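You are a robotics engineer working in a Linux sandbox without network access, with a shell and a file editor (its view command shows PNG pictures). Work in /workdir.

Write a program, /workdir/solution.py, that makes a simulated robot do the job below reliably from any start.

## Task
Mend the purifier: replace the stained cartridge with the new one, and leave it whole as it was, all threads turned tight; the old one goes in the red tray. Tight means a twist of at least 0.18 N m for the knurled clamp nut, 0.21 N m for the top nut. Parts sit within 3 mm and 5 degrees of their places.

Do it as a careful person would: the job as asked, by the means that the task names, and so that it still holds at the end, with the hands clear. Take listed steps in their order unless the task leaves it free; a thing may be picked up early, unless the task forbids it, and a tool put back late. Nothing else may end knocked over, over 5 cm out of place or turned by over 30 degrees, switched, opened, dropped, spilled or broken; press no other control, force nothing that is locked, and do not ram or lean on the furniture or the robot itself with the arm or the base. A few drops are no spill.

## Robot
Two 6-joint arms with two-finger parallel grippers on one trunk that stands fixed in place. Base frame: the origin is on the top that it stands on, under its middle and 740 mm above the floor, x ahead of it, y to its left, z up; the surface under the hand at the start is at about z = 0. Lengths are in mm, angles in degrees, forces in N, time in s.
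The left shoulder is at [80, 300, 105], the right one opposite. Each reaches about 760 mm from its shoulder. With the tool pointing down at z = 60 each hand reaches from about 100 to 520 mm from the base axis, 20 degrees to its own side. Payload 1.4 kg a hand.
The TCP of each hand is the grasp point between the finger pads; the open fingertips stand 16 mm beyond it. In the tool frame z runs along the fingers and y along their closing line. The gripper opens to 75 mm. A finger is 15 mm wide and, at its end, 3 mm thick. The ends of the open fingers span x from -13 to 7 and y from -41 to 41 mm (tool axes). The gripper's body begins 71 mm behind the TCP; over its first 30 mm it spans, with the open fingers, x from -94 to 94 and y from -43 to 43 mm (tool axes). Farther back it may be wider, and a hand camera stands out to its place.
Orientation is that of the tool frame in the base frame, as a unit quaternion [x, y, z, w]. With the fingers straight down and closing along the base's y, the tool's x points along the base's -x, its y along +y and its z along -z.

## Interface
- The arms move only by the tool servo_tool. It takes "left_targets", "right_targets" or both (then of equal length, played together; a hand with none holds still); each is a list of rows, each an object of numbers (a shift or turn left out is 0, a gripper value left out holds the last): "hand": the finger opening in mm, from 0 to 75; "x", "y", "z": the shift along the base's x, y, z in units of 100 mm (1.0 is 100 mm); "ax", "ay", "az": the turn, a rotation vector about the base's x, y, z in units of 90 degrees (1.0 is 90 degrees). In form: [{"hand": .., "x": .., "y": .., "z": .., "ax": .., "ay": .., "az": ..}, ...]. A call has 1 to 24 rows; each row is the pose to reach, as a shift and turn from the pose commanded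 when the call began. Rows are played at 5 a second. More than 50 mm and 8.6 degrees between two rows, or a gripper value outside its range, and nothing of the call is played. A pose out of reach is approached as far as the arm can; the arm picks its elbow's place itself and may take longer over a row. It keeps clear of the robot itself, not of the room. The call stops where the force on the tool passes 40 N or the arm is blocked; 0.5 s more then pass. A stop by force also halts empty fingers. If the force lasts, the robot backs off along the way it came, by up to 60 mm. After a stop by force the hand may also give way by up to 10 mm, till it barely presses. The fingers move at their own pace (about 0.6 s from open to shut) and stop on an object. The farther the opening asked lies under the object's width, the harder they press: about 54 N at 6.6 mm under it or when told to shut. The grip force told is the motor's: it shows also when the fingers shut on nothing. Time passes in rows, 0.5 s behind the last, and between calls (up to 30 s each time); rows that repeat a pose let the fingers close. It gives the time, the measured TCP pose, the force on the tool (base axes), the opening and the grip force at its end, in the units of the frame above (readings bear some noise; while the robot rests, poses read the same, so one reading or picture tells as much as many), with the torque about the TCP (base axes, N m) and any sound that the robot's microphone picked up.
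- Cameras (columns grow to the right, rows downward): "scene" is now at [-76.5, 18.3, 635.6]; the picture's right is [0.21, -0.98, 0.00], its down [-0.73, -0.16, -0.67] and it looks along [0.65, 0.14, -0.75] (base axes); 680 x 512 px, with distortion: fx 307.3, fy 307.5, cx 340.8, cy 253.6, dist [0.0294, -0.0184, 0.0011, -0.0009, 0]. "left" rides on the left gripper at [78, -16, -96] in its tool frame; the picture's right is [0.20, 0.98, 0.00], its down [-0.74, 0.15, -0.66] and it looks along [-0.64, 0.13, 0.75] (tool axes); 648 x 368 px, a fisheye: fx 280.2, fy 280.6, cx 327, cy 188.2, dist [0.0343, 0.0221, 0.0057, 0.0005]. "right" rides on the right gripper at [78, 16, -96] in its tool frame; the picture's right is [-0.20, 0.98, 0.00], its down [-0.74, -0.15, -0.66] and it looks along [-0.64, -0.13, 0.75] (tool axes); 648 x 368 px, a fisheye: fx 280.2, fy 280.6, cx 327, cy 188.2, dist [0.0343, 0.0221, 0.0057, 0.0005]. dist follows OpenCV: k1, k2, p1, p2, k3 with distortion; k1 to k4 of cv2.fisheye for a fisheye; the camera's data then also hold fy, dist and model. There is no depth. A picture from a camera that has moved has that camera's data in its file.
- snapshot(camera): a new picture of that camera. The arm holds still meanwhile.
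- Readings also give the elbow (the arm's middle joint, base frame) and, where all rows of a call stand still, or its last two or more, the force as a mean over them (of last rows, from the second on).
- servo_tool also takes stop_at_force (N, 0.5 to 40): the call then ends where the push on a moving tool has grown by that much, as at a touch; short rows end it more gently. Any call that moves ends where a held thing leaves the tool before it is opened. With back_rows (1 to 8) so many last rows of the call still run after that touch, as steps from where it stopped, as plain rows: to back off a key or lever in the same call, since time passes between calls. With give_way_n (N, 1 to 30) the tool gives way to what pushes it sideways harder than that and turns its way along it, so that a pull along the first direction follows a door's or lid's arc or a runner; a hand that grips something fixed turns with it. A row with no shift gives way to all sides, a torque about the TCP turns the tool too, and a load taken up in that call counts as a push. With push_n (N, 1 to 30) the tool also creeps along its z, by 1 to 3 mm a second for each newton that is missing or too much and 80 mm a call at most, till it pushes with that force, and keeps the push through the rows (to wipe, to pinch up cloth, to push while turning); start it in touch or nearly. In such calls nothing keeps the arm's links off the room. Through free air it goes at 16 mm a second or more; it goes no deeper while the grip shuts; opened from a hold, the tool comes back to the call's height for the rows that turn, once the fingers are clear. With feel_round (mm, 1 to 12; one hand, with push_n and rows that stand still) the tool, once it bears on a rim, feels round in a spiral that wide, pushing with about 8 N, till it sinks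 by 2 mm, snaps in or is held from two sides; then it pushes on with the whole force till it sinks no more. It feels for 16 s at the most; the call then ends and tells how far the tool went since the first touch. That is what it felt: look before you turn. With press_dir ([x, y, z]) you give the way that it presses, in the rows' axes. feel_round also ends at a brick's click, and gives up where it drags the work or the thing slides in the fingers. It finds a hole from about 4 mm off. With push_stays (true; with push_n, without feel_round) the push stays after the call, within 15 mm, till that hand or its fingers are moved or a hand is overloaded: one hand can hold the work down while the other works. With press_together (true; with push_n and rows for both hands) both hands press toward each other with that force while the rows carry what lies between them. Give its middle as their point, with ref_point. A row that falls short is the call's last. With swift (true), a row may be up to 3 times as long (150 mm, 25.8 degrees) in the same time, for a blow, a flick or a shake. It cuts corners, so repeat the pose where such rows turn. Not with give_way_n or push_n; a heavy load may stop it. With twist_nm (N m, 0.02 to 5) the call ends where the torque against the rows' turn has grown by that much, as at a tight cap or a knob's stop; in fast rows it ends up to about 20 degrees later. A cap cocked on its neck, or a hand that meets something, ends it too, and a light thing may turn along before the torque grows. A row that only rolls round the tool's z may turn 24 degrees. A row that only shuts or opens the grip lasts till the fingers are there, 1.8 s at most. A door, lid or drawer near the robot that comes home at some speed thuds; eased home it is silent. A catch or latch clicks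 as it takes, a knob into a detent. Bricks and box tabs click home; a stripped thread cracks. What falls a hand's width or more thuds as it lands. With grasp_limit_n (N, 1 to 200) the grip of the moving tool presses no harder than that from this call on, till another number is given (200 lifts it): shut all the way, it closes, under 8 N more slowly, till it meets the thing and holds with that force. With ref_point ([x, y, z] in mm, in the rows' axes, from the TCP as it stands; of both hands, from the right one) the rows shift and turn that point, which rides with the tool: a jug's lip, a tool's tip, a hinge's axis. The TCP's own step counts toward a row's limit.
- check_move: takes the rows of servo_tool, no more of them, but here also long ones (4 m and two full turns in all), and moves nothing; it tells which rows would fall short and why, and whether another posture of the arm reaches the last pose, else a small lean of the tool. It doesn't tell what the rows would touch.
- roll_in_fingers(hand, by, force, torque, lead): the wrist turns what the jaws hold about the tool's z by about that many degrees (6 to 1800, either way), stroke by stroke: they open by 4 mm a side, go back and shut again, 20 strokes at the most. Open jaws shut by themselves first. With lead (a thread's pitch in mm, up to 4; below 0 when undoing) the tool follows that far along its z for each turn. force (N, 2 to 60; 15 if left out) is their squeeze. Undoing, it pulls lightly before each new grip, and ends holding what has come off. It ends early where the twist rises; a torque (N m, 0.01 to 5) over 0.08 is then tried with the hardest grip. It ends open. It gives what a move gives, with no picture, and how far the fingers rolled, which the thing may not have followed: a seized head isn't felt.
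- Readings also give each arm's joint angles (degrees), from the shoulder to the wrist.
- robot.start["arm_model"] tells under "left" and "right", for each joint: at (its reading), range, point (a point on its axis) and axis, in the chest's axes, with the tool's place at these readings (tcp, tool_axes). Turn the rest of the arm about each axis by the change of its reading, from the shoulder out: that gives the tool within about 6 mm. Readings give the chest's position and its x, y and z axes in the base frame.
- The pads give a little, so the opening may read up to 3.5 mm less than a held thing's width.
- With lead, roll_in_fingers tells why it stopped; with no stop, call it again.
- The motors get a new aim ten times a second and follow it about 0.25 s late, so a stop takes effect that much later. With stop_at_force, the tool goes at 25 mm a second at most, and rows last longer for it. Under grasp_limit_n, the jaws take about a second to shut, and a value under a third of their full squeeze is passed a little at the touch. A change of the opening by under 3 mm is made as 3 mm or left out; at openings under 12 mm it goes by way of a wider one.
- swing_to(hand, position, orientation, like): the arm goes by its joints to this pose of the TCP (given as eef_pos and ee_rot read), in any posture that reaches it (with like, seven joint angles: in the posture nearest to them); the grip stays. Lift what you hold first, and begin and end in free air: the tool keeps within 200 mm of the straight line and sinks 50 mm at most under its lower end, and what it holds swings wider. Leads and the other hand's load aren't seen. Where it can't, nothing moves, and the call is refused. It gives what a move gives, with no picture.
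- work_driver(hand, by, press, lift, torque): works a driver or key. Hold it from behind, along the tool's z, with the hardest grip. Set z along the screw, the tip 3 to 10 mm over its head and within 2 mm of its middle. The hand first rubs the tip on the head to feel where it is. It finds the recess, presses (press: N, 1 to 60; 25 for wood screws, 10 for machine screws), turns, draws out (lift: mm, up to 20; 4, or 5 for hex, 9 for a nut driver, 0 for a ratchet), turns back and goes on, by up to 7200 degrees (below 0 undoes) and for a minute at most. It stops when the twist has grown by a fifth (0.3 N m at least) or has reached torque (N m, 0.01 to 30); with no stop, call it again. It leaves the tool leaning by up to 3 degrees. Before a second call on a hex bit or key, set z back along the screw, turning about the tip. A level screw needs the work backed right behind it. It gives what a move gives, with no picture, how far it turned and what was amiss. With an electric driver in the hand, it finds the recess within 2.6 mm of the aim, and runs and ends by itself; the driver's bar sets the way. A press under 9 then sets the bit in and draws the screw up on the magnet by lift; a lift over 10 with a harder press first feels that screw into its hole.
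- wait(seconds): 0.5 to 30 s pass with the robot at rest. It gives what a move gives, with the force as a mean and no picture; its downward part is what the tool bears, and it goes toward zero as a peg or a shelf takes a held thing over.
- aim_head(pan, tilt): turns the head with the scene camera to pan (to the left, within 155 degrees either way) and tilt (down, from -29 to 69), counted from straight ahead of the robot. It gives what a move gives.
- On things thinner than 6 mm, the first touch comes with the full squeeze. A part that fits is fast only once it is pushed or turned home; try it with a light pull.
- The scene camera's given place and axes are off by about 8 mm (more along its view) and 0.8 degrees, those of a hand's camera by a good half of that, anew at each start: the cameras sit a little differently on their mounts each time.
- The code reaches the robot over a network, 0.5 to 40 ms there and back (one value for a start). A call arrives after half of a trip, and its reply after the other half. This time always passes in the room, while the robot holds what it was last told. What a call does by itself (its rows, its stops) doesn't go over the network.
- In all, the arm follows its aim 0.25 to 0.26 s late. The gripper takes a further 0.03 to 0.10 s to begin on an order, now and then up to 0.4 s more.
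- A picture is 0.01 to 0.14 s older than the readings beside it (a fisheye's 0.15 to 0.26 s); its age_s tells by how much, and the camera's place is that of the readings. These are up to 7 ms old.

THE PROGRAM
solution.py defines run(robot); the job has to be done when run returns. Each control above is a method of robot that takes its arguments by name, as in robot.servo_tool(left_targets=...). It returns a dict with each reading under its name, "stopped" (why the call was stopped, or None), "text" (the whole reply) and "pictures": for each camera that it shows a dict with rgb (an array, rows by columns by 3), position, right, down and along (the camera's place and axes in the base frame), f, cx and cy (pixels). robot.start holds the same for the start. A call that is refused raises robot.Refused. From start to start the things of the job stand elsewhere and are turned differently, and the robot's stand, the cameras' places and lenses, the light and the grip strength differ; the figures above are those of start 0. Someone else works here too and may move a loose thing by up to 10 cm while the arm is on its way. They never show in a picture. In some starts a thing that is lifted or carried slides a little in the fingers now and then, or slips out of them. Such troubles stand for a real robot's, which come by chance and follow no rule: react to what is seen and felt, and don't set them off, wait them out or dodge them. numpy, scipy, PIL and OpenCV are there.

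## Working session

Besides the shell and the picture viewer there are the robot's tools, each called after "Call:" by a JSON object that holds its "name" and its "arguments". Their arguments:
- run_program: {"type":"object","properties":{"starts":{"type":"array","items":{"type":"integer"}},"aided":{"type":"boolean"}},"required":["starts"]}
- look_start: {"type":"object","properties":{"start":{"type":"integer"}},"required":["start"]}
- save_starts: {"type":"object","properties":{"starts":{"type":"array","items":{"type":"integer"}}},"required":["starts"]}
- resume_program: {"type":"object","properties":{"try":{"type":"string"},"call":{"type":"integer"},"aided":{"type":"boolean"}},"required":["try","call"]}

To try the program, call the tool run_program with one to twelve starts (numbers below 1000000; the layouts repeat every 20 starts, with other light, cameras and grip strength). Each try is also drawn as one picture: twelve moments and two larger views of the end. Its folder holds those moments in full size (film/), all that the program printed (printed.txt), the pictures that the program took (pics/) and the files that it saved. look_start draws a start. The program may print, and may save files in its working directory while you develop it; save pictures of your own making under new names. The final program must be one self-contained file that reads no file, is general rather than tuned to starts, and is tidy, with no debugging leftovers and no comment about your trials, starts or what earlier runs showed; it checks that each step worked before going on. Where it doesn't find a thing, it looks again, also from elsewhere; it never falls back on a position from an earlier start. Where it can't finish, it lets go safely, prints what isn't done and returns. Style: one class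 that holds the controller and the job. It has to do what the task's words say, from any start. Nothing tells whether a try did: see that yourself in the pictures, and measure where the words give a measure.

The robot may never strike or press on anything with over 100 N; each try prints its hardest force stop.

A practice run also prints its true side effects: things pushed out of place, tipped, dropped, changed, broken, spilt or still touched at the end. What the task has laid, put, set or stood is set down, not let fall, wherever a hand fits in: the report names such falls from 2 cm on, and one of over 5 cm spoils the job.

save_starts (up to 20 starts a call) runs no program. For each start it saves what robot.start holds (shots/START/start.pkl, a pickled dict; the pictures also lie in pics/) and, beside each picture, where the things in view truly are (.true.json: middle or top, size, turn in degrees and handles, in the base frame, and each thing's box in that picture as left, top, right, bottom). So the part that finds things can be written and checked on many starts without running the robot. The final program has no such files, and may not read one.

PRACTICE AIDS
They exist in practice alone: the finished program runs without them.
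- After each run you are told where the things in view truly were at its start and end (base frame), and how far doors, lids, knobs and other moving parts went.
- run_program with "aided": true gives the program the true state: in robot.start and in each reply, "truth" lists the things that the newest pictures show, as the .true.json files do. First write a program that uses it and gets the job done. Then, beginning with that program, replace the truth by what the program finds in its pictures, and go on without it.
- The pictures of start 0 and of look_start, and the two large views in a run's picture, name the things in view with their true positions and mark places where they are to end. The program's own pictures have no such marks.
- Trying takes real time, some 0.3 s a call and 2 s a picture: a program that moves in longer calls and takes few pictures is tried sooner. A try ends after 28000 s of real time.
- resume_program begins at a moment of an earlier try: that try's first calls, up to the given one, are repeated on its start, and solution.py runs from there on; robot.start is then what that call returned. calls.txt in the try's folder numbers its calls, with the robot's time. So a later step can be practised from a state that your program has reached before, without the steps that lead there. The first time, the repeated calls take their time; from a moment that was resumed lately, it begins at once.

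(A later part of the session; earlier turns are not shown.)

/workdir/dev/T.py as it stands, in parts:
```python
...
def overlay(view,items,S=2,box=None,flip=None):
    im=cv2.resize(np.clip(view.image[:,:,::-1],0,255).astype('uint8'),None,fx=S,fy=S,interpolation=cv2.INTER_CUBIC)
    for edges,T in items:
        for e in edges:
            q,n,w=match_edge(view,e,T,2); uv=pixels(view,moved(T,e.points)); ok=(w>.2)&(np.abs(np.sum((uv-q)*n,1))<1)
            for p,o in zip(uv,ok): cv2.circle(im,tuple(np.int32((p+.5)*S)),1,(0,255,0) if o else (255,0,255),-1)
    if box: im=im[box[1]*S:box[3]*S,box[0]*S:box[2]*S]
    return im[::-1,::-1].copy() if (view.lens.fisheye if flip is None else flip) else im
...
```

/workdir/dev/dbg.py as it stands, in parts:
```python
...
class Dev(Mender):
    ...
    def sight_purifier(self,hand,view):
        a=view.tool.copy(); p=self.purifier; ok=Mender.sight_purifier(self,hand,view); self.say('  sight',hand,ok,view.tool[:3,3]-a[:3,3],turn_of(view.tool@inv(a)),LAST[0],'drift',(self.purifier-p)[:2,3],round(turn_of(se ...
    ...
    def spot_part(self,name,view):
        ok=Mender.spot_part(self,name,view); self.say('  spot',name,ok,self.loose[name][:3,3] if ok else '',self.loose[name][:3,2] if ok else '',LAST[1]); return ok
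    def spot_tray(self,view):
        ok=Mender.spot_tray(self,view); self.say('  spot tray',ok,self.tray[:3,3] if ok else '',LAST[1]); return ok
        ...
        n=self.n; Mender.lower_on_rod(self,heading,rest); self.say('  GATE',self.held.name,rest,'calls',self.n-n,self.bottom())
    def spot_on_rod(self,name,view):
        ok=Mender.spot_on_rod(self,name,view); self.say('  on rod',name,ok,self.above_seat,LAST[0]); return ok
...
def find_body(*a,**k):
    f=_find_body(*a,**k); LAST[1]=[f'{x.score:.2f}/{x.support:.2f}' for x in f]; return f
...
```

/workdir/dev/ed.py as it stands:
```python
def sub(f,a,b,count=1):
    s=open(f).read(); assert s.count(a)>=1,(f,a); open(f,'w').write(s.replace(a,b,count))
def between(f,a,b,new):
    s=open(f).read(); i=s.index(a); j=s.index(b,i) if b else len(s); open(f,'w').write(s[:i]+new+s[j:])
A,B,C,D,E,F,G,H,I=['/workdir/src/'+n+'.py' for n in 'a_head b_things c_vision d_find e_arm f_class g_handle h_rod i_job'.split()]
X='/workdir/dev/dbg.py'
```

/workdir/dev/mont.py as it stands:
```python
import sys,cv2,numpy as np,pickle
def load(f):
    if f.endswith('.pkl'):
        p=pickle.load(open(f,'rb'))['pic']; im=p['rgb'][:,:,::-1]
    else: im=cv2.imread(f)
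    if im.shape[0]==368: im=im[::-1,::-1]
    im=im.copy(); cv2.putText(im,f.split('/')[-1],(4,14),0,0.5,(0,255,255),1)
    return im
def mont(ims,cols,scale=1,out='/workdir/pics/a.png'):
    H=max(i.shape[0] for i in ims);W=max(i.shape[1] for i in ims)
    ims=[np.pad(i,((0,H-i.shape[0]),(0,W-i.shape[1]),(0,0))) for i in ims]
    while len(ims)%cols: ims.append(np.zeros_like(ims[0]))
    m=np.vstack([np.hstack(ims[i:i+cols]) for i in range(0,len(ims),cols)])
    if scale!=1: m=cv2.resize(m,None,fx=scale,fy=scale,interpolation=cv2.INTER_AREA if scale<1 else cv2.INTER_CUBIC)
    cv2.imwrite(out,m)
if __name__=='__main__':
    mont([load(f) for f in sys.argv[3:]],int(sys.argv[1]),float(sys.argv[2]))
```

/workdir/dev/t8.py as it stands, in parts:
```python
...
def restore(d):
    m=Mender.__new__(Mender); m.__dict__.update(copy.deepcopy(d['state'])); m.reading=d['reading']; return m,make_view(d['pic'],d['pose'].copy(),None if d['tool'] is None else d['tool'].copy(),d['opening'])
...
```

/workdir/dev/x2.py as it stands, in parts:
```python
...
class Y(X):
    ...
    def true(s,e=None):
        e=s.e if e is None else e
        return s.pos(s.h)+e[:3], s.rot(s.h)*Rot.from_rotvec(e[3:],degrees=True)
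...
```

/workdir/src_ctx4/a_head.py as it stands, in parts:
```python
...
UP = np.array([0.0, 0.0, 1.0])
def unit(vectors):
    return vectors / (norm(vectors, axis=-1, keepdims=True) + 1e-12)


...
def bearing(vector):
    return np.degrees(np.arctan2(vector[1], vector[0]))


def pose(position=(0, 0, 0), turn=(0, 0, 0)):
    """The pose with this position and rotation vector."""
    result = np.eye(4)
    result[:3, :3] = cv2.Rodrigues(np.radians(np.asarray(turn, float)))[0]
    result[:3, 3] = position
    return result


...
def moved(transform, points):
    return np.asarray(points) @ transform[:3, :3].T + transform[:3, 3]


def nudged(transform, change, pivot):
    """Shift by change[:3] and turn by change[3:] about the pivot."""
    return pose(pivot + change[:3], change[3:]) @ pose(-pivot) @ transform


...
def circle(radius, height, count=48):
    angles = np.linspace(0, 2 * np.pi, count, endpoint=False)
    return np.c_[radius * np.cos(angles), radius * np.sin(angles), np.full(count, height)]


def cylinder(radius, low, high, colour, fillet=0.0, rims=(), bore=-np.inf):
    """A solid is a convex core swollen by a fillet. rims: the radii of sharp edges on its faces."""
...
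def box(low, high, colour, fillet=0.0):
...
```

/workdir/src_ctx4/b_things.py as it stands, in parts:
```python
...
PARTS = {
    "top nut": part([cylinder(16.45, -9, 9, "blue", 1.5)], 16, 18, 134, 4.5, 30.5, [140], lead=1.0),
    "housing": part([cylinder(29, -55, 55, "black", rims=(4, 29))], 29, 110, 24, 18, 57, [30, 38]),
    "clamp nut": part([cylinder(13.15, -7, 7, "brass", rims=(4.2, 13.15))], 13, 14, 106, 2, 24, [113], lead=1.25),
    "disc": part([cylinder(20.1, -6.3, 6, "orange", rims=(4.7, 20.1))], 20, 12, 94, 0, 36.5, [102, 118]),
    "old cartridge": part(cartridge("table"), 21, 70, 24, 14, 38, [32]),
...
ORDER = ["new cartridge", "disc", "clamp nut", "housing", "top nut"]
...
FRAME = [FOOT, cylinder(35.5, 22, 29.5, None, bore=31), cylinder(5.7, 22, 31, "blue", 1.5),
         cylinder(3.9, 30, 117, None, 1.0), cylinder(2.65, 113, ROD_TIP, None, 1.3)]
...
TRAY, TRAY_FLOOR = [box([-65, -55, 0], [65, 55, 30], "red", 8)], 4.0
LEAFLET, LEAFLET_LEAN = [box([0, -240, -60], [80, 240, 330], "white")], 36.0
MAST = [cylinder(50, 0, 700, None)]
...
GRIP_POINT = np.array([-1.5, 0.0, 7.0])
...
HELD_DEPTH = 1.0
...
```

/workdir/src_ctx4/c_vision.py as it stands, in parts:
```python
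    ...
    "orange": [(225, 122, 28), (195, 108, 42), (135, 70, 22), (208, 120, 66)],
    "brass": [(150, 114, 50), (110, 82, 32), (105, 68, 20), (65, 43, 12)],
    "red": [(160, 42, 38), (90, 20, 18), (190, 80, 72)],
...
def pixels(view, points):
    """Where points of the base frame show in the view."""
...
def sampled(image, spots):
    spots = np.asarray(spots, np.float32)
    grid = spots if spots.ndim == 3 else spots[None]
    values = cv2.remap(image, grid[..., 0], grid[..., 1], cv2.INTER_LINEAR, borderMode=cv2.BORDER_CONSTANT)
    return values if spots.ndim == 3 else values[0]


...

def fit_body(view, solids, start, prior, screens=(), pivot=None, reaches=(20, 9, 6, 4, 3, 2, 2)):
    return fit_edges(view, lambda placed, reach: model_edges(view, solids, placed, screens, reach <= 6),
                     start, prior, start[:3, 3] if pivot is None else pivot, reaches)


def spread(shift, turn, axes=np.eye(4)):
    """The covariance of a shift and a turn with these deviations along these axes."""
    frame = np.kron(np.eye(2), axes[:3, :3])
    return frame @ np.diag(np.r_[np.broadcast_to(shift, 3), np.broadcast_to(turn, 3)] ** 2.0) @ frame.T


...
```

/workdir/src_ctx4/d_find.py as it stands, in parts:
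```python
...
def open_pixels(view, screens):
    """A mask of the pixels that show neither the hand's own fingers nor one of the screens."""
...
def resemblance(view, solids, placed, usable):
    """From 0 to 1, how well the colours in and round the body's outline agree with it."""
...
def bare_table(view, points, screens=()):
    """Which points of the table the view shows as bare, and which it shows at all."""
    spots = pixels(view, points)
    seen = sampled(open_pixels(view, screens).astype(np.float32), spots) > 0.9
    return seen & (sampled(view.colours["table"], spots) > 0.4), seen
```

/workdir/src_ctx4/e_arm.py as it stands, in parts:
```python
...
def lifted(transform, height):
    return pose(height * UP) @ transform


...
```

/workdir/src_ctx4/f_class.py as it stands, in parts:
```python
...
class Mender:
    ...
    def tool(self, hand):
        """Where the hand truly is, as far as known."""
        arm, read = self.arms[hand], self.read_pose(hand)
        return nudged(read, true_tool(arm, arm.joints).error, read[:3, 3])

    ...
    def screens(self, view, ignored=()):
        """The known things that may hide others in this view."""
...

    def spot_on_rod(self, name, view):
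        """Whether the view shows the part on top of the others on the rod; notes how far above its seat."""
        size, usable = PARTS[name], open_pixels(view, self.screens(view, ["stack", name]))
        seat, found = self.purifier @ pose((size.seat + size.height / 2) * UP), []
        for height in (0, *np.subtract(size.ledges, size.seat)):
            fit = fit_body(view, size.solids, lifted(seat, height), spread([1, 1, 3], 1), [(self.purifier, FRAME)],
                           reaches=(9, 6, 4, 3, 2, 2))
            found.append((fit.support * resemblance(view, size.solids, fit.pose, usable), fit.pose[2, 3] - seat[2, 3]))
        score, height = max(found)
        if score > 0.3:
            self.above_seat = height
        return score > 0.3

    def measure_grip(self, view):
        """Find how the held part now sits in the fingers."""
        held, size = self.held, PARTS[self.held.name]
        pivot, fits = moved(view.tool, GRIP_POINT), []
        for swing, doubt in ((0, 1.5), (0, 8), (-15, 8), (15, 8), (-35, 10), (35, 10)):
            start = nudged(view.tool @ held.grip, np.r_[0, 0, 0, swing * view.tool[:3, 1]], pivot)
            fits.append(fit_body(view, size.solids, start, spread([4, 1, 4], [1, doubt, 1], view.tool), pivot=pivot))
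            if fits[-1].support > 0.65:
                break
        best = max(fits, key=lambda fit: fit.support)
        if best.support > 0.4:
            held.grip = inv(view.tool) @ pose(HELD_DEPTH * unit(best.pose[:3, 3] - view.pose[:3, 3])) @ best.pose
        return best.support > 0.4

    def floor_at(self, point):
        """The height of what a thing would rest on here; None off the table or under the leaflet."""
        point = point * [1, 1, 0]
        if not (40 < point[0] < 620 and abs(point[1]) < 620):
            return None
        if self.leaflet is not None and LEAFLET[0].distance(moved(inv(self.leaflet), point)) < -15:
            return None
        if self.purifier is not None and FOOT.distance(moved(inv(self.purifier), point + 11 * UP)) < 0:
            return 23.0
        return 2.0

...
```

```bash
cd /workdir/dev; cat > u4.py <<'E'
from t8 import *
rows=[];ims=[]
for dd in sorted(glob.glob('/workdir/runs/01[67]_*')):
    k=0
    for l in open(dd+'/log.txt'):
        g=re.match(r'\[(\d+) t\d+\]\s+(grip|spot) clamp nut',l)
        if not g: continue
        d=pickle.load(open(f'{dd}/v{g[1]}.pkl','rb'))
        if d['camera']=='scene': continue
        m,v=restore(d); S=PARTS['clamp nut'].solids
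        if g[2]=='grip':
            A=v.tool@m.held.grip
            if A[2,3]>100: continue
        else:
            A=m.loose.get('clamp nut')
            if A is None: continue
        f=fit_body(v,S,A,spread(3,1),reaches=(9,6,4,3,2,2))
        if f.support<0.7 or k>=3: continue
        k+=1
        eye=moved(inv(f.pose),v.pose[:3,3]); b=np.radians(bearing(eye))
        top=np.vstack([circle(r,7,16) for r in (7,10)])
        an=b+np.radians(np.arange(-55,56,10)); side=np.vstack([np.c_[13*np.cos(an),13*np.sin(an),np.full(len(an),z)] for z in (-4,0,3)])
        tb=np.c_[22*np.cos(an),22*np.sin(an),np.full(len(an),-12)]
        r=[np.median(sampled(v.image,pixels(v,moved(f.pose,p))),0) for p in (top,side,tb)]
        q=[sampled(v.colours['brass'],pixels(v,moved(f.pose,p))).mean() for p in (top,side,tb)]
        print(dd[-11:],g[1],g[2],*[x.round().astype(int) for x in r],np.round(q,2)); rows.append(r)
        c=pixels(v,f.pose[:3,3]).astype(int); w=45
        if min(c)>w and c[1]<368-w: ims.append(overlay(v,[],S=1,box=(c[0]-w,c[1]-w,c[0]+w,c[1]+w)))
pickle.dump(rows,open('/tmp/brass.pkl','wb'))
ims=ims[:48]; ims+=[ims[0]*0]*(-len(ims)%12)
cv2.imwrite('/workdir/pics/a.png',np.vstack([np.hstack(ims[i:i+12]) for i in range(0,len(ims),12)]))
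E
python u4.py
```

```text
/016_start0 128 grip [125  96  45] [96 56 17] [126  85  58] [0.9  0.71 0.  ]
/016_start1 150 grip [151 114  47] [88 44  7] [132  90  58] [0.99 0.2  0.  ]
016_start11 137 grip [138 104  47] [85 49 11] [135  92  61] [0.97 0.55 0.  ]
016_start11 1017 spot [147 112  46] [85 45  6] [130  90  59] [0.99 0.19 0.  ]
016_start11 1021 spot [153 120  61] [82 45  9] [117  79  55] [0.61 0.5  0.  ]
016_start13 165 grip [115  86  35] [86 46 10] [121  80  49] [0.99 0.47 0.01]
016_start16 157 grip [133 101  43] [87 48 10] [122  83  54] [0.98 0.54 0.  ]
/016_start4 136 grip [72 55 21] [92 51 10] [124  80  47] [0.99 0.44 0.01]
/016_start4 486 spot [132 101  44] [88 52 12] [127  84  53] [0.98 0.63 0.  ]
/016_start4 489 spot [130 101  57] [90 55 18] [116  79  57] [0.12 0.79 0.  ]
/016_start6 132 grip [97 77 30] [81 44  8] [129  80  41] [0.99 0.43 0.03]
/016_start9 166 grip [72 57 24] [89 48 10] [123  77  43] [0.93 0.51 0.01]
017_start22 135 grip [72 55 28] [82 45 11] [129  85  52] [0.3  0.43 0.01]
017_start22 264 spot [77 58 25] [81 43  8] [130  84  49] [0.92 0.28 0.01]
017_start22 270 grip [76 58 30] [88 48 11] [120  78  45] [0.36 0.37 0.01]
017_start23 157 grip [125  90  39] [91 51 13] [122  84  60] [0.94 0.62 0.  ]
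017_start24 134 grip [78 60 24] [92 51 12] [123  79  47] [0.96 0.46 0.  ]
017_start25 126 grip [72 54 24] [87 48 13] [123  79  45] [0.77 0.46 0.01]
017_start25 247 spot [85 65 27] [74 40  6] [117  75  41] [0.97 0.37 0.01]
017_start25 251 spot [88 68 33] [76 41  9] [99 63 36] [0.66 0.58 0.01]
017_start27 141 grip [121  93  41] [94 51 12] [122  79  47] [0.96 0.47 0.  ]
017_start27 263 spot [137 104  41] [86 47  9] [123  81  50] [0.99 0.4  0.  ]
017_start27 266 spot [142 111  51] [86 49 11] [108  70  43] [0.94 0.6  0.  ]
017_start28 163 grip [84 60 19] [89 44  5] [117  72  35] [0.99 0.08 0.02]
017_start30 131 grip [129 100  47] [95 55 15] [126  83  56] [0.9 0.7 0. ]
017_start30 279 spot [144 113  50] [87 49 12] [129  91  64] [0.98 0.68 0.  ]
017_start30 281 spot [147 116  59] [89 52 16] [120  83  60] [0.59 0.8  0.  ]
017_start32 168 grip [94 72 31] [91 53 13] [119  75  40] [0.96 0.73 0.03]
017_start32 391 spot [107  82  30] [90 48  9] [124  78  38] [0.99 0.35 0.04]
017_start32 395 spot [116  92  45] [93 54 14] [115  74  45] [0.64 0.6  0.01]
017_start33 159 grip [146 108  44] [92 49 10] [131  87  56] [0.98 0.24 0.  ]
017_start33 282 spot [160 120  46] [81 42  7] [114  76  52] [0.99 0.28 0.  ]
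017_start33 285 spot [170 128  56] [84 46  8] [112  77  54] [0.98 0.39 0.  ]
017_start34 164 grip [152 116  47] [93 50  9] [136  92  59] [0.99 0.26 0.  ]
017_start34 294 spot [171 128  48] [86 46  9] [120  83  56] [0.99 0.36 0.  ]
017_start34 297 spot [178 140  63] [89 51 11] [116  81  55] [0.95 0.49 0.  ]
017_start35 140 grip [229 194 110] [86 40  4] [131  92  67] [0.08 0.11 0.  ]
017_start35 299 spot [174 140  67] [71 32  3] [115  70  40] [0.79 0.1  0.01]
017_start35 303 spot [243 213 126] [63 29  3] [78 51 31] [0.03 0.19 0.  ]
017_start39 146 grip [111  84  34] [89 48  9] [118  76  45] [0.99 0.33 0.01]
```

View /workdir/pics/a.png

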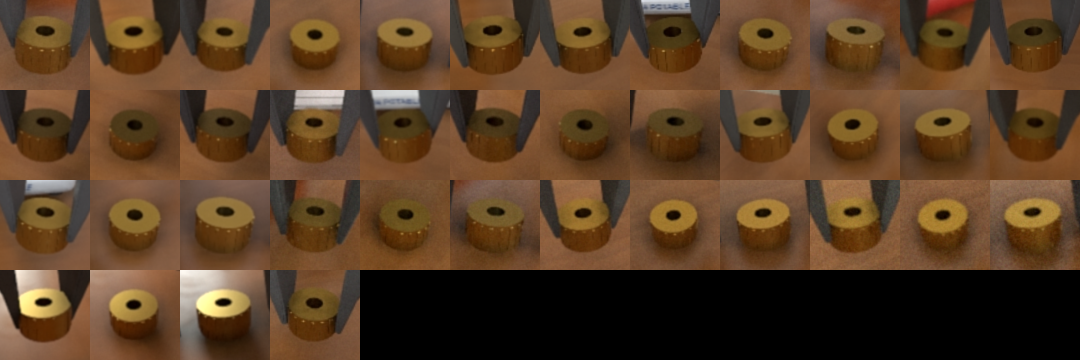

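```bash
cd /workdir/dev; python - <<'E'
from ed import *
sub(C,'"brass": [(150, 114, 50), (110, 82, 32), (105, 68, 20), (65, 43, 12)],','"brass": [(150, 114, 50), (110, 82, 32), (76, 57, 26), (232, 198, 112), (105, 68, 20), (88, 48, 10), (72, 34, 4)],')
sub(C,'''def fit_body(view, solids, start, prior, screens=(), pivot=None, reaches=(20, 9, 6, 4, 3, 2, 2)):''','''def fit_body(view, solids, start, prior, screens=(), pivot=None, reaches=(9, 6, 4, 3, 2, 2)):''')
between(F,"    def spot_on_rod(","    def floor_at(",'''    def spot_on_rod(self, name, view):
        """Whether the view shows the part on top of the others on the rod; notes how far above its seat."""
        size, usable = PARTS[name], open_pixels(view, self.screens(view, ["stack", name]))
        seat, found = self.purifier @ pose((size.seat + size.height / 2) * UP), []
        for height in (0, *np.subtract(size.ledges, size.seat)):
            fit = fit_body(view, size.solids, lifted(seat, height), spread([1, 1, 3], 1), [(self.purifier, FRAME)])
            likeness = resemblance(view, size.solids, fit.pose, usable)
            found.append((fit.support * (0.3 + 0.7 * likeness), fit.pose[2, 3] - seat[2, 3]))
        score, height = max(found)
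        if score > 0.3:
            self.above_seat = height
        return score > 0.3

    def measure_grip(self, view):
        """Find how the held part now sits in the fingers."""
        held, size = self.held, PARTS[self.held.name]
        pivot, fits = moved(view.tool, GRIP_POINT), []
        for swing, doubt, reach in ((0, 1.5, 6), (0, 1.5, 20), (0, 8, 20), (-15, 8, 20), (15, 8, 20), (-35, 10, 20),
                                    (35, 10, 20)):
            start = nudged(view.tool @ held.grip, np.r_[0, 0, 0, swing * view.tool[:3, 1]], pivot)
            prior = spread([4, 1, 4], [1, doubt, 1], view.tool)
            fits.append(fit_body(view, size.solids, start, prior, (), pivot, (reach, min(reach, 9), 6, 4, 3, 2, 2)))
            if fits[-1].support > 0.8:
                break
        best = max(fits, key=lambda fit: fit.support * fit.count * (1 - norm(fit.change[3:]) / 100))
        if best.support > 0.4:
            held.grip = inv(view.tool) @ pose(HELD_DEPTH * unit(best.pose[:3, 3] - view.pose[:3, 3])) @ best.pose
        return best.support > 0.4

''')
E
cat > u5.py <<'E'
"re-run logged spot_on_rod, also for absent parts"
from t8 import *
for dd in sorted(glob.glob('/workdir/runs/017_*')):
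    for l in open(dd+'/log.txt'):
        g=re.match(r'\[(\d+) t\d+\]\s+on rod ([a-z ]+) (True|False)',l)
        if not g: continue
        d=pickle.load(open(f'{dd}/v{g[1]}.pkl','rb')); m,v=restore(d); name=g[2]; m.sight_purifier(d['camera'],v)
        out=[]
        for nm in [name]+ORDER[ORDER.index(name)+1:][:1]:
            size=PARTS[nm]; usable=open_pixels(v,m.screens(v,['stack',nm])); seat=m.purifier@pose((size.seat+size.height/2)*UP)
            r=[]
            for h in (0,*np.subtract(size.ledges,size.seat)):
                f=fit_body(v,size.solids,lifted(seat,h),spread([1,1,3],1),[(m.purifier,FRAME)]); r.append(f'{f.support:.2f}/{resemblance(v,size.solids,f.pose,usable):.2f}@{f.pose[2,3]-seat[2,3]:.1f}')
            out.append(nm+' '+' '.join(r))
        print(dd[-2:],g[1],g[3],' | absent '.join(out),flush=True)
E
python u5.py | sort -k4,5 | cut -c1-170
```

```text
22 322 True clamp nut 0.84/0.61@-0.9 0.84/0.61@-0.5 | absent housing 0.20/0.08@0.3 0.24/0.08@11.5 0.24/0.08@11.9
25 303 False clamp nut 0.76/0.67@-0.3 0.76/0.67@0.3 | absent housing 0.27/0.09@2.7 0.25/0.09@4.1 0.27/0.09@9.5
25 305 False clamp nut 0.80/0.69@-0.2 0.81/0.69@0.3 | absent housing 0.21/0.08@1.7 0.22/0.07@5.5 0.21/0.07@9.1
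25 319 False clamp nut 0.72/0.67@-0.3 0.78/0.68@0.4 | absent housing 0.28/0.08@3.9 0.27/0.08@4.9 0.22/0.08@10.9
25 321 True clamp nut 0.74/0.69@-0.0 0.73/0.70@0.5 | absent housing 0.23/0.08@0.1 0.26/0.07@4.3 0.25/0.07@8.5
25 425 False clamp nut 0.76/0.66@-1.1 0.76/0.66@-0.7 | absent housing 0.19/0.07@2.3 0.18/0.07@3.7 0.12/0.06@13.8
25 427 True clamp nut 0.81/0.66@-0.0 0.81/0.67@0.5 | absent housing 0.22/0.08@1.8 0.24/0.07@4.8 0.25/0.07@9.0
25 440 True clamp nut 0.88/0.70@-1.0 0.85/0.70@-0.4 | absent housing 0.26/0.08@2.1 0.24/0.08@5.9 0.19/0.08@11.5
27 343 True clamp nut 0.89/0.66@-0.5 0.89/0.66@-0.2 | absent housing 0.26/0.12@1.7 0.23/0.12@5.1 0.22/0.11@7.7
30 337 False clamp nut 0.75/0.63@-0.4 0.75/0.64@0.1 | absent housing 0.23/0.08@5.4 0.24/0.08@5.9 0.11/0.07@11.9
30 339 True clamp nut 0.78/0.65@-1.4 0.80/0.64@-1.0 | absent housing 0.29/0.10@-4.0 0.24/0.11@3.1 0.25/0.12@14.7
30 354 False clamp nut 0.70/0.65@-0.7 0.70/0.64@-0.3 | absent housing 0.21/0.09@2.7 0.24/0.09@7.0 0.17/0.08@11.8
30 356 False clamp nut 0.80/0.65@-1.2 0.80/0.65@-0.8 | absent housing 0.28/0.10@-4.3 0.24/0.11@2.4 0.21/0.12@15.0
30 463 True clamp nut 0.81/0.65@-0.9 0.26/0.45@6.7 | absent housing 0.24/0.09@4.1 0.24/0.09@4.4 0.16/0.08@11.4
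32 456 True clamp nut 0.88/0.66@-0.2 0.88/0.66@0.3 | absent housing 0.19/0.07@-1.2 0.20/0.06@5.9 0.23/0.06@9.2
33 343 True clamp nut 0.86/0.64@-1.0 0.88/0.64@-0.5 | absent housing 0.22/0.09@-4.6 0.20/0.08@5.9 0.22/0.08@10.8
34 353 True clamp nut 0.85/0.70@-1.1 0.88/0.70@-0.7 | absent housing 0.24/0.09@0.4 0.24/0.09@0.8 0.16/0.08@10.9
33 278 True disc 0.85/0.74@-0.4 0.85/0.74@0.0 0.12/0.32@21.4 | absent clamp nut 0.18/0.03@-0.5 0.13/0.02@7.0
30 277 True disc 0.91/0.69@-0.5 0.91/0.69@-0.2 0.21/0.21@24.4 | absent clamp nut 0.17/0.01@-1.5 0.19/0.01@9.0
32 386 True disc 0.91/0.76@0.4 0.91/0.76@0.6 0.21/0.21@26.4 | absent clamp nut 0.19/0.01@-1.2 0.12/0.00@6.7
34 291 True disc 0.93/0.73@-0.4 0.93/0.73@-0.2 0.15/0.23@22.9 | absent clamp nut 0.19/0.03@3.8 0.19/0.02@7.1
27 259 True disc 0.94/0.75@-0.7 0.96/0.75@-0.5 0.12/0.19@22.6 | absent clamp nut 0.20/0.01@-1.7 0.13/0.00@8.8
25 244 True disc 0.94/0.78@-0.2 0.94/0.78@0.1 0.16/0.24@22.9 | absent clamp nut 0.12/0.02@-1.0 0.23/0.02@8.3
35 296 True disc 0.95/0.75@-0.7 0.94/0.75@-0.4 0.14/0.24@22.4 | absent clamp nut 0.13/0.02@-0.8 0.12/0.01@8.6
22 261 True disc 0.95/0.75@0.1 0.95/0.75@0.4 0.10/0.18@25.6 | absent clamp nut 0.14/0.00@-0.6 0.14/0.00@7.8
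30 514 True housing 0.76/0.80@-0.4 0.77/0.80@-0.4 0.55/0.77@17.0 | absent top nut 0.10/0.01@-3.6 0.06/0.00@4.8
22 370 True housing 0.76/0.89@-0.3 0.76/0.89@-0.3 0.50/0.75@14.7 | absent top nut 0.00/0.00@0.0 0.03/0.00@7.8
25 485 True housing 0.77/0.87@-0.5 0.76/0.87@-0.5 0.48/0.75@9.9 | absent top nut 0.00/0.00@0.0 0.11/0.00@8.9
34 397 True housing 0.79/0.83@-0.9 0.79/0.83@-0.8 0.49/0.70@13.3 | absent top nut 0.06/0.02@1.8 0.10/0.04@8.1
33 385 True housing 0.80/0.84@-0.4 0.80/0.84@-0.3 0.47/0.72@11.4 | absent top nut 0.18/0.00@-0.8 0.10/0.00@8.8
39 85 True housing 0.81/0.88@0.1 0.81/0.88@0.2 0.49/0.77@10.8 | absent top nut 0.06/0.01@0.7 0.16/0.01@7.6
39 87 True housing 0.82/0.87@0.7 0.82/0.87@0.8 0.53/0.79@7.9 | absent top nut 0.05/0.01@0.1 0.06/0.01@4.6
27 388 True housing 0.89/0.80@-1.1 0.50/0.71@8.5 0.53/0.68@11.8 | absent top nut 0.03/0.00@0.8 0.06/0.00@5.1
32 501 True housing 0.92/0.90@0.6 0.92/0.91@0.7 0.54/0.80@13.4 | absent top nut 0.02/0.00@-0.4 0.03/0.00@6.6
22 226 True new cartridge 0.90/0.74@-0.4 0.90/0.75@-0.2 | absent disc 0.40/0.00@-6.4 0.17/0.00@10.4 0.26/0.03@25.5
24 232 True new cartridge 0.94/0.77@-0.7 0.94/0.77@-0.5 | absent disc 0.35/0.00@-6.1 0.15/0.00@10.3 0.11/0.00@21.9
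25 214 True new cartridge 0.89/0.77@-0.3 0.89/0.77@-0.0 | absent disc 0.43/0.00@-5.2 0.16/0.00@5.6 0.20/0.01@25.7
27 227 True new cartridge 0.92/0.74@-0.9 0.91/0.74@-0.7 | absent disc 0.36/0.00@-5.7 0.17/0.00@9.9 0.19/0.00@26.2
30 215 True new cartridge 0.90/0.76@-1.3 0.89/0.76@-1.1 | absent disc 0.37/0.00@-6.1 0.07/0.00@5.3 0.20/0.00@24.8
32 328 True new cartridge 0.92/0.77@-0.1 0.91/0.76@0.2 | absent disc 0.40/0.00@-6.2 0.18/0.02@10.5 0.18/0.03@22.0
33 247 True new cartridge 0.90/0.77@-0.5 0.90/0.77@-0.3 | absent disc 0.49/0.00@-5.3 0.20/0.01@5.5 0.09/0.03@22.2
34 259 True new cartridge 0.87/0.73@-0.7 0.87/0.73@-0.5 | absent disc 0.48/0.00@-4.6 0.20/0.01@6.7 0.14/0.02@22.0
35 237 True new cartridge 0.95/0.71@-0.7 0.94/0.71@-0.5 | absent disc 0.33/0.00@-5.5 0.26/0.00@10.0 0.14/0.03@25.7
39 235 True new cartridge 0.90/0.80@-0.5 0.91/0.80@-0.2 | absent disc 0.41/0.00@-5.7 0.21/0.00@10.5 0.20/0.01@22.3
22 427 True top nut 1.00/0.88@-0.9 1.00/0.88@-0.7
25 548 True top nut 0.97/0.90@-0.6 0.97/0.90@-0.4
27 456 True top nut 0.84/0.93@-1.2 0.84/0.93@-1.0
30 571 True top nut 0.98/0.93@-0.9 0.98/0.93@-0.7
32 568 True top nut 1.00/0.78@-0.1 1.00/0.78@0.1
33 448 True top nut 0.95/0.92@-0.3 0.95/0.92@-0.1
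34 462 True top nut 1.00/0.88@-1.1 1.00/0.89@-0.9
```

```bash
cd /workdir/dev; python - <<'E'
from ed import *
sub(B,"LEAFLET, LEAFLET_LEAN",'BOARD = [box([-45, -45, 0], [45, 45, 8], "wood", 1), cylinder(6, 8, 20, None)]\nLEAFLET, LEAFLET_LEAN')
E
cat > u6.py <<'E'
from t8 import *
def truth(s):
    return {t['name']:t for t in json.load(open(f'/workdir/shots/{s%20}/pics/000_scene.true.json'))['things']}
for dd in sorted(glob.glob('/workdir/runs/01[67]_*')):
    s=int(dd.split('start')[1]); tr=truth(s); first=None
    for l in open(dd+'/log.txt'):
        g=re.match(r'\[(\d+) t\d+\]\s+spot tray',l)
        if not g: continue
        d=pickle.load(open(f'{dd}/v{g[1]}.pkl','rb')); m,v=restore(d)
        st=[pose(turn=[0,0,y]) for y in range(0,180,15)]
        if first is None:
            m.spot_tray(v); first=m.tray; m.spot_part('new cartridge',v)
            fb=find_body(v,BOARD,st[:6],m.floor_at,m.screens(v))
            off=m.purifier[:3,3]-np.array(tr['purifier housing']['centre'])
            print(s,'board',[f'{x.score:.2f}/{x.support:.2f}' for x in fb],(fb[0].pose[:3,3]-off-tr.get('spare board',{'centre':0})['centre'])[:2] if fb else '', 'tray err',(first[:3,3]-off-tr['red tray']['centre'])[:2])
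        elif d['camera']!='scene':
            r=[]
            for sz in (4,1):
                f=fit_body(v,TRAY,first,spread([15,15,sz],[.7,.7,12]),m.screens(v),reaches=(16,12,9,6,4,3,2,2))
                r.append(f"{(f.pose[:3,3]-first[:3,3]).round()} {f.support:.2f} {resemblance(v,TRAY,f.pose,open_pixels(v,m.screens(v))):.2f}")
            print('     ',g[1],d['camera'],*r,'as is',round(resemblance(v,TRAY,first,open_pixels(v,m.screens(v))),2))
E
python u6.py
```

```text
0 board ['0.74/0.71', '0.74/0.67', '0.46/0.35', '0.13/0.13', '0.11/0.10'] [ 0.93 -3.07] tray err [0.15 1.3 ]
      164 left [-5. -0.  6.] 0.94 0.97 [-4. -1.  4.] 0.81 0.95 as is 0.8
1 board ['0.70/0.53', '0.66/0.49', '0.65/0.47', '0.15/0.20', '0.14/0.20'] [  1.9  -15.18] tray err [0.36 4.43]
      187 right [-9. -6.  7.] 0.97 0.92 [ -5. -10.   3.] 0.81 0.88 as is 0.54
11 board ['0.75/0.80', '0.74/0.83', '0.38/0.30'] [2.81 0.46] tray err [-4.81 -2.96]
      178 right [-6. -4.  5.] 0.93 0.98 [-6. -4.  5.] 0.90 0.98 as is 0.81
13 board ['0.77/0.92', '0.77/0.94', '0.76/0.92', '0.31/0.42', '0.31/0.42'] [0.9  0.59] tray err [-2.53  3.81]
      207 right [-3. -5.  6.] 0.91 0.96 [-3. -5.  6.] 0.92 0.96 as is 0.74
16 board ['0.74/0.94', '0.74/0.94', '0.74/0.94', '0.23/0.39', '0.20/0.31'] [2.81 2.57] tray err [-3.03  0.44]
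      203 right [-10.  -5.   4.] 0.91 0.94 [-10.  -5.   3.] 0.92 0.94 as is 0.52
4 board ['0.75/0.95', '0.75/0.92', '0.75/0.92'] [-3.    2.39] tray err [-0.08 -2.11]
      171 right [-6. -3.  5.] 0.82 0.92 [-3. -3.  3.] 0.66 0.89 as is 0.78
6 board ['0.65/0.64', '0.61/0.55', '0.53/0.74', '0.53/0.71', '0.32/0.19'] [-6.5   6.48] tray err [-3.29 -4.68]
      171 left [ 1.  5. 10.] 0.95 0.96 [ 2. -6.  1.] 0.43 0.76 as is 0.75
9 board ['0.75/0.84', '0.75/0.86', '0.75/0.84', '0.14/0.15', '0.13/0.13'] [-3.3  -3.96] tray err [-1.25  3.54]
      207 right [-9. -8.  3.] 0.99 0.83 [-9. -9.  2.] 0.97 0.84 as is 0.49
22 board ['0.78/0.88', '0.78/0.88', '0.78/0.84'] [-0.59  3.31] tray err [0.65 3.89]
      172 right [ -4. -10.   4.] 0.89 0.95 [ -4. -10.   3.] 0.90 0.95 as is 0.68
23 board ['0.77/0.92', '0.77/0.92', '0.77/0.92'] [2.56 0.35] tray err [-8.12 -3.5 ]
      195 left [3. 1. 8.] 0.99 0.74 [ 5. -1.  4.] 0.57 0.67 as is 0.48
      216 left [5. 1. 7.] 0.94 0.25 [  3. -11.   0.] 0.72 0.25 as is 0.12
      220 left [1. 3. 8.] 0.91 0.58 [ 5. -2.  5.] 0.86 0.60 as is 0.3
      223 left [5. 1. 7.] 0.90 0.23 [  2. -11.   0.] 0.73 0.23 as is 0.1
      227 left [1. 3. 8.] 0.96 0.60 [ 5. -2.  5.] 0.92 0.63 as is 0.31
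24 board ['0.74/0.90', '0.74/0.90', '0.74/0.90'] [ 0.57 -0.32] tray err [-1.    1.99]
      173 right [-5. -4.  7.] 0.87 0.96 [-5. -4.  6.] 0.88 0.95 as is 0.71
25 board ['0.72/0.73', '0.71/0.62', '0.71/0.62'] [ 1.4  -0.33] tray err [-0.78  0.74]
      162 left [-5.  2.  6.] 0.97 0.97 [-4. -1.  5.] 0.95 0.97 as is 0.84
27 board ['0.77/0.89', '0.77/0.89', '0.77/0.87'] [-2.26  3.95] tray err [-4.25 -6.71]
      176 right [-0.  4.  7.] 0.88 0.98 [-0.  4.  6.] 0.89 0.97 as is 0.81
28 board ['0.77/0.96', '0.77/0.96', '0.77/0.96'] [2.67 1.17] tray err [-2.95  1.9 ]
30 board ['0.73/0.73', '0.71/0.65', '0.28/0.16', '0.12/0.15', '0.12/0.10'] [-2.18 -1.02] tray err [2.59 0.51]
      167 left [-4. -0.  6.] 0.86 0.95 [-3. -1.  5.] 0.80 0.94 as is 0.79
32 board ['0.73/0.69', '0.73/0.69', '0.73/0.63'] [-0.31 -4.47] tray err [-4.06  1.33]
      204 left [ 2. -1.  8.] 0.91 0.97 [ 3. -3.  6.] 0.87 0.96 as is 0.71
33 board ['0.79/0.91', '0.78/0.91', '0.78/0.92'] [1.32 1.95] tray err [-4.16  0.18]
      198 right [-1. -1.  7.] 0.86 0.98 [-0. -2.  6.] 0.83 0.97 as is 0.82
34 board ['0.78/0.90', '0.78/0.88', '0.78/0.88'] [-0.94 -0.57] tray err [0.82 1.49]
      201 right [-5. -3.  7.] 0.91 0.97 [-4. -3.  5.] 0.83 0.96 as is 0.8
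35 board ['0.75/0.86', '0.75/0.86', '0.74/0.88', '0.10/0.15', '0.10/0.15'] [ 0.8 -1.1] tray err [-1.27  0.36]
      181 right [-6. -2.  6.] 0.92 0.97 [-6. -2.  6.] 0.88 0.97 as is 0.77
39 board ['0.72/0.78', '0.72/0.85', '0.71/0.60'] [-3.2  -2.86] tray err [-0.16 -0.22]
      185 left [3. 3. 8.] 0.97 0.98 [ 7. -1.  5.] 0.94 0.92 as is 0.65
```

```bash
cd /workdir/dev; cat > u7.py <<'E'
"bare checks in park"
from t8 import *
ims=[]
for dd in sorted(glob.glob('/workdir/runs/017_*')):
    L=open(dd+'/log.txt').read().splitlines()
    for i,l in enumerate(L[1:-1],1):
        g=re.match(r'\[(\d+) t\d+\]\s+grip ([a-z ]+) (True|False)',l)
        if not g or 'travel' not in L[i-1] or 'sight' in L[i+1] or 'tray' in L[i+1]: continue
        d=pickle.load(open(f'{dd}/v{g[1]}.pkl','rb')); m,v=restore(d)
        mid=(v.tool@m.held.grip)[:3,3]*[1,1,0]; m.measure_grip(v)
        patch=mid+np.vstack([circle(r,0,24) for r in (10,25,40)]); bare,seen=bare_table(v,patch,m.screens(v))
        print(f'{dd[-2:]}:{g[1]}:{bare.sum()}/{seen.sum()}',end='  ')
        if bare.sum()<.9*seen.sum():
            im=np.clip(v.image[:,:,::-1],0,255).astype('uint8').copy()
            for p,b,s in zip(pixels(v,patch),bare,seen):
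                if s: cv2.circle(im,tuple(np.int32(p)),2,(0,255,0) if b else (255,0,255),-1)
            f=f'/tmp/b{dd[-2:]}_{g[1]}.png'; cv2.imwrite(f,im[::-1,::-1]); ims.append(f)
os.system('python mont.py 3 0.7 '+' '.join(ims[:9]))
E
python u7.py
```

```text
22:67:68/68  22:86:18/18  22:135:69/69  22:153:60/63  23:41:14/14  23:43:8/8  23:45:11/11  23:92:67/67  23:110:18/18  23:157:68/68  23:177:61/63  23:199:55/55  23:230:36/36  24:70:67/67  24:88:17/17  24:134:69/69  24:153:62/62  25:65:69/69  25:79:31/31  25:126:69/69  25:141:62/62  25:361:69/69  27:74:68/68  27:93:25/25  27:141:69/69  27:155:58/63  28:44:40/40  28:95:66/66  28:113:18/18  28:163:65/66  30:70:64/66  30:85:13/13  30:131:68/68  30:147:57/61  30:397:68/68  32:42:56/56  32:95:68/69  32:114:21/21  32:168:69/69  32:187:62/62  32:285:63/63  33:44:44/44  33:91:66/67  33:112:21/21  33:159:66/66  33:179:62/62  34:46:14/14  34:96:64/64  34:117:7/8  34:164:68/68  34:182:62/62  35:72:68/68  35:93:29/29  35:140:69/69  35:160:60/62  35:253:63/63  39:67:67/68  39:97:27/27  39:146:64/64  39:166:62/64  39:303:62/62  39:371:63/63  39:439:63/63  
```

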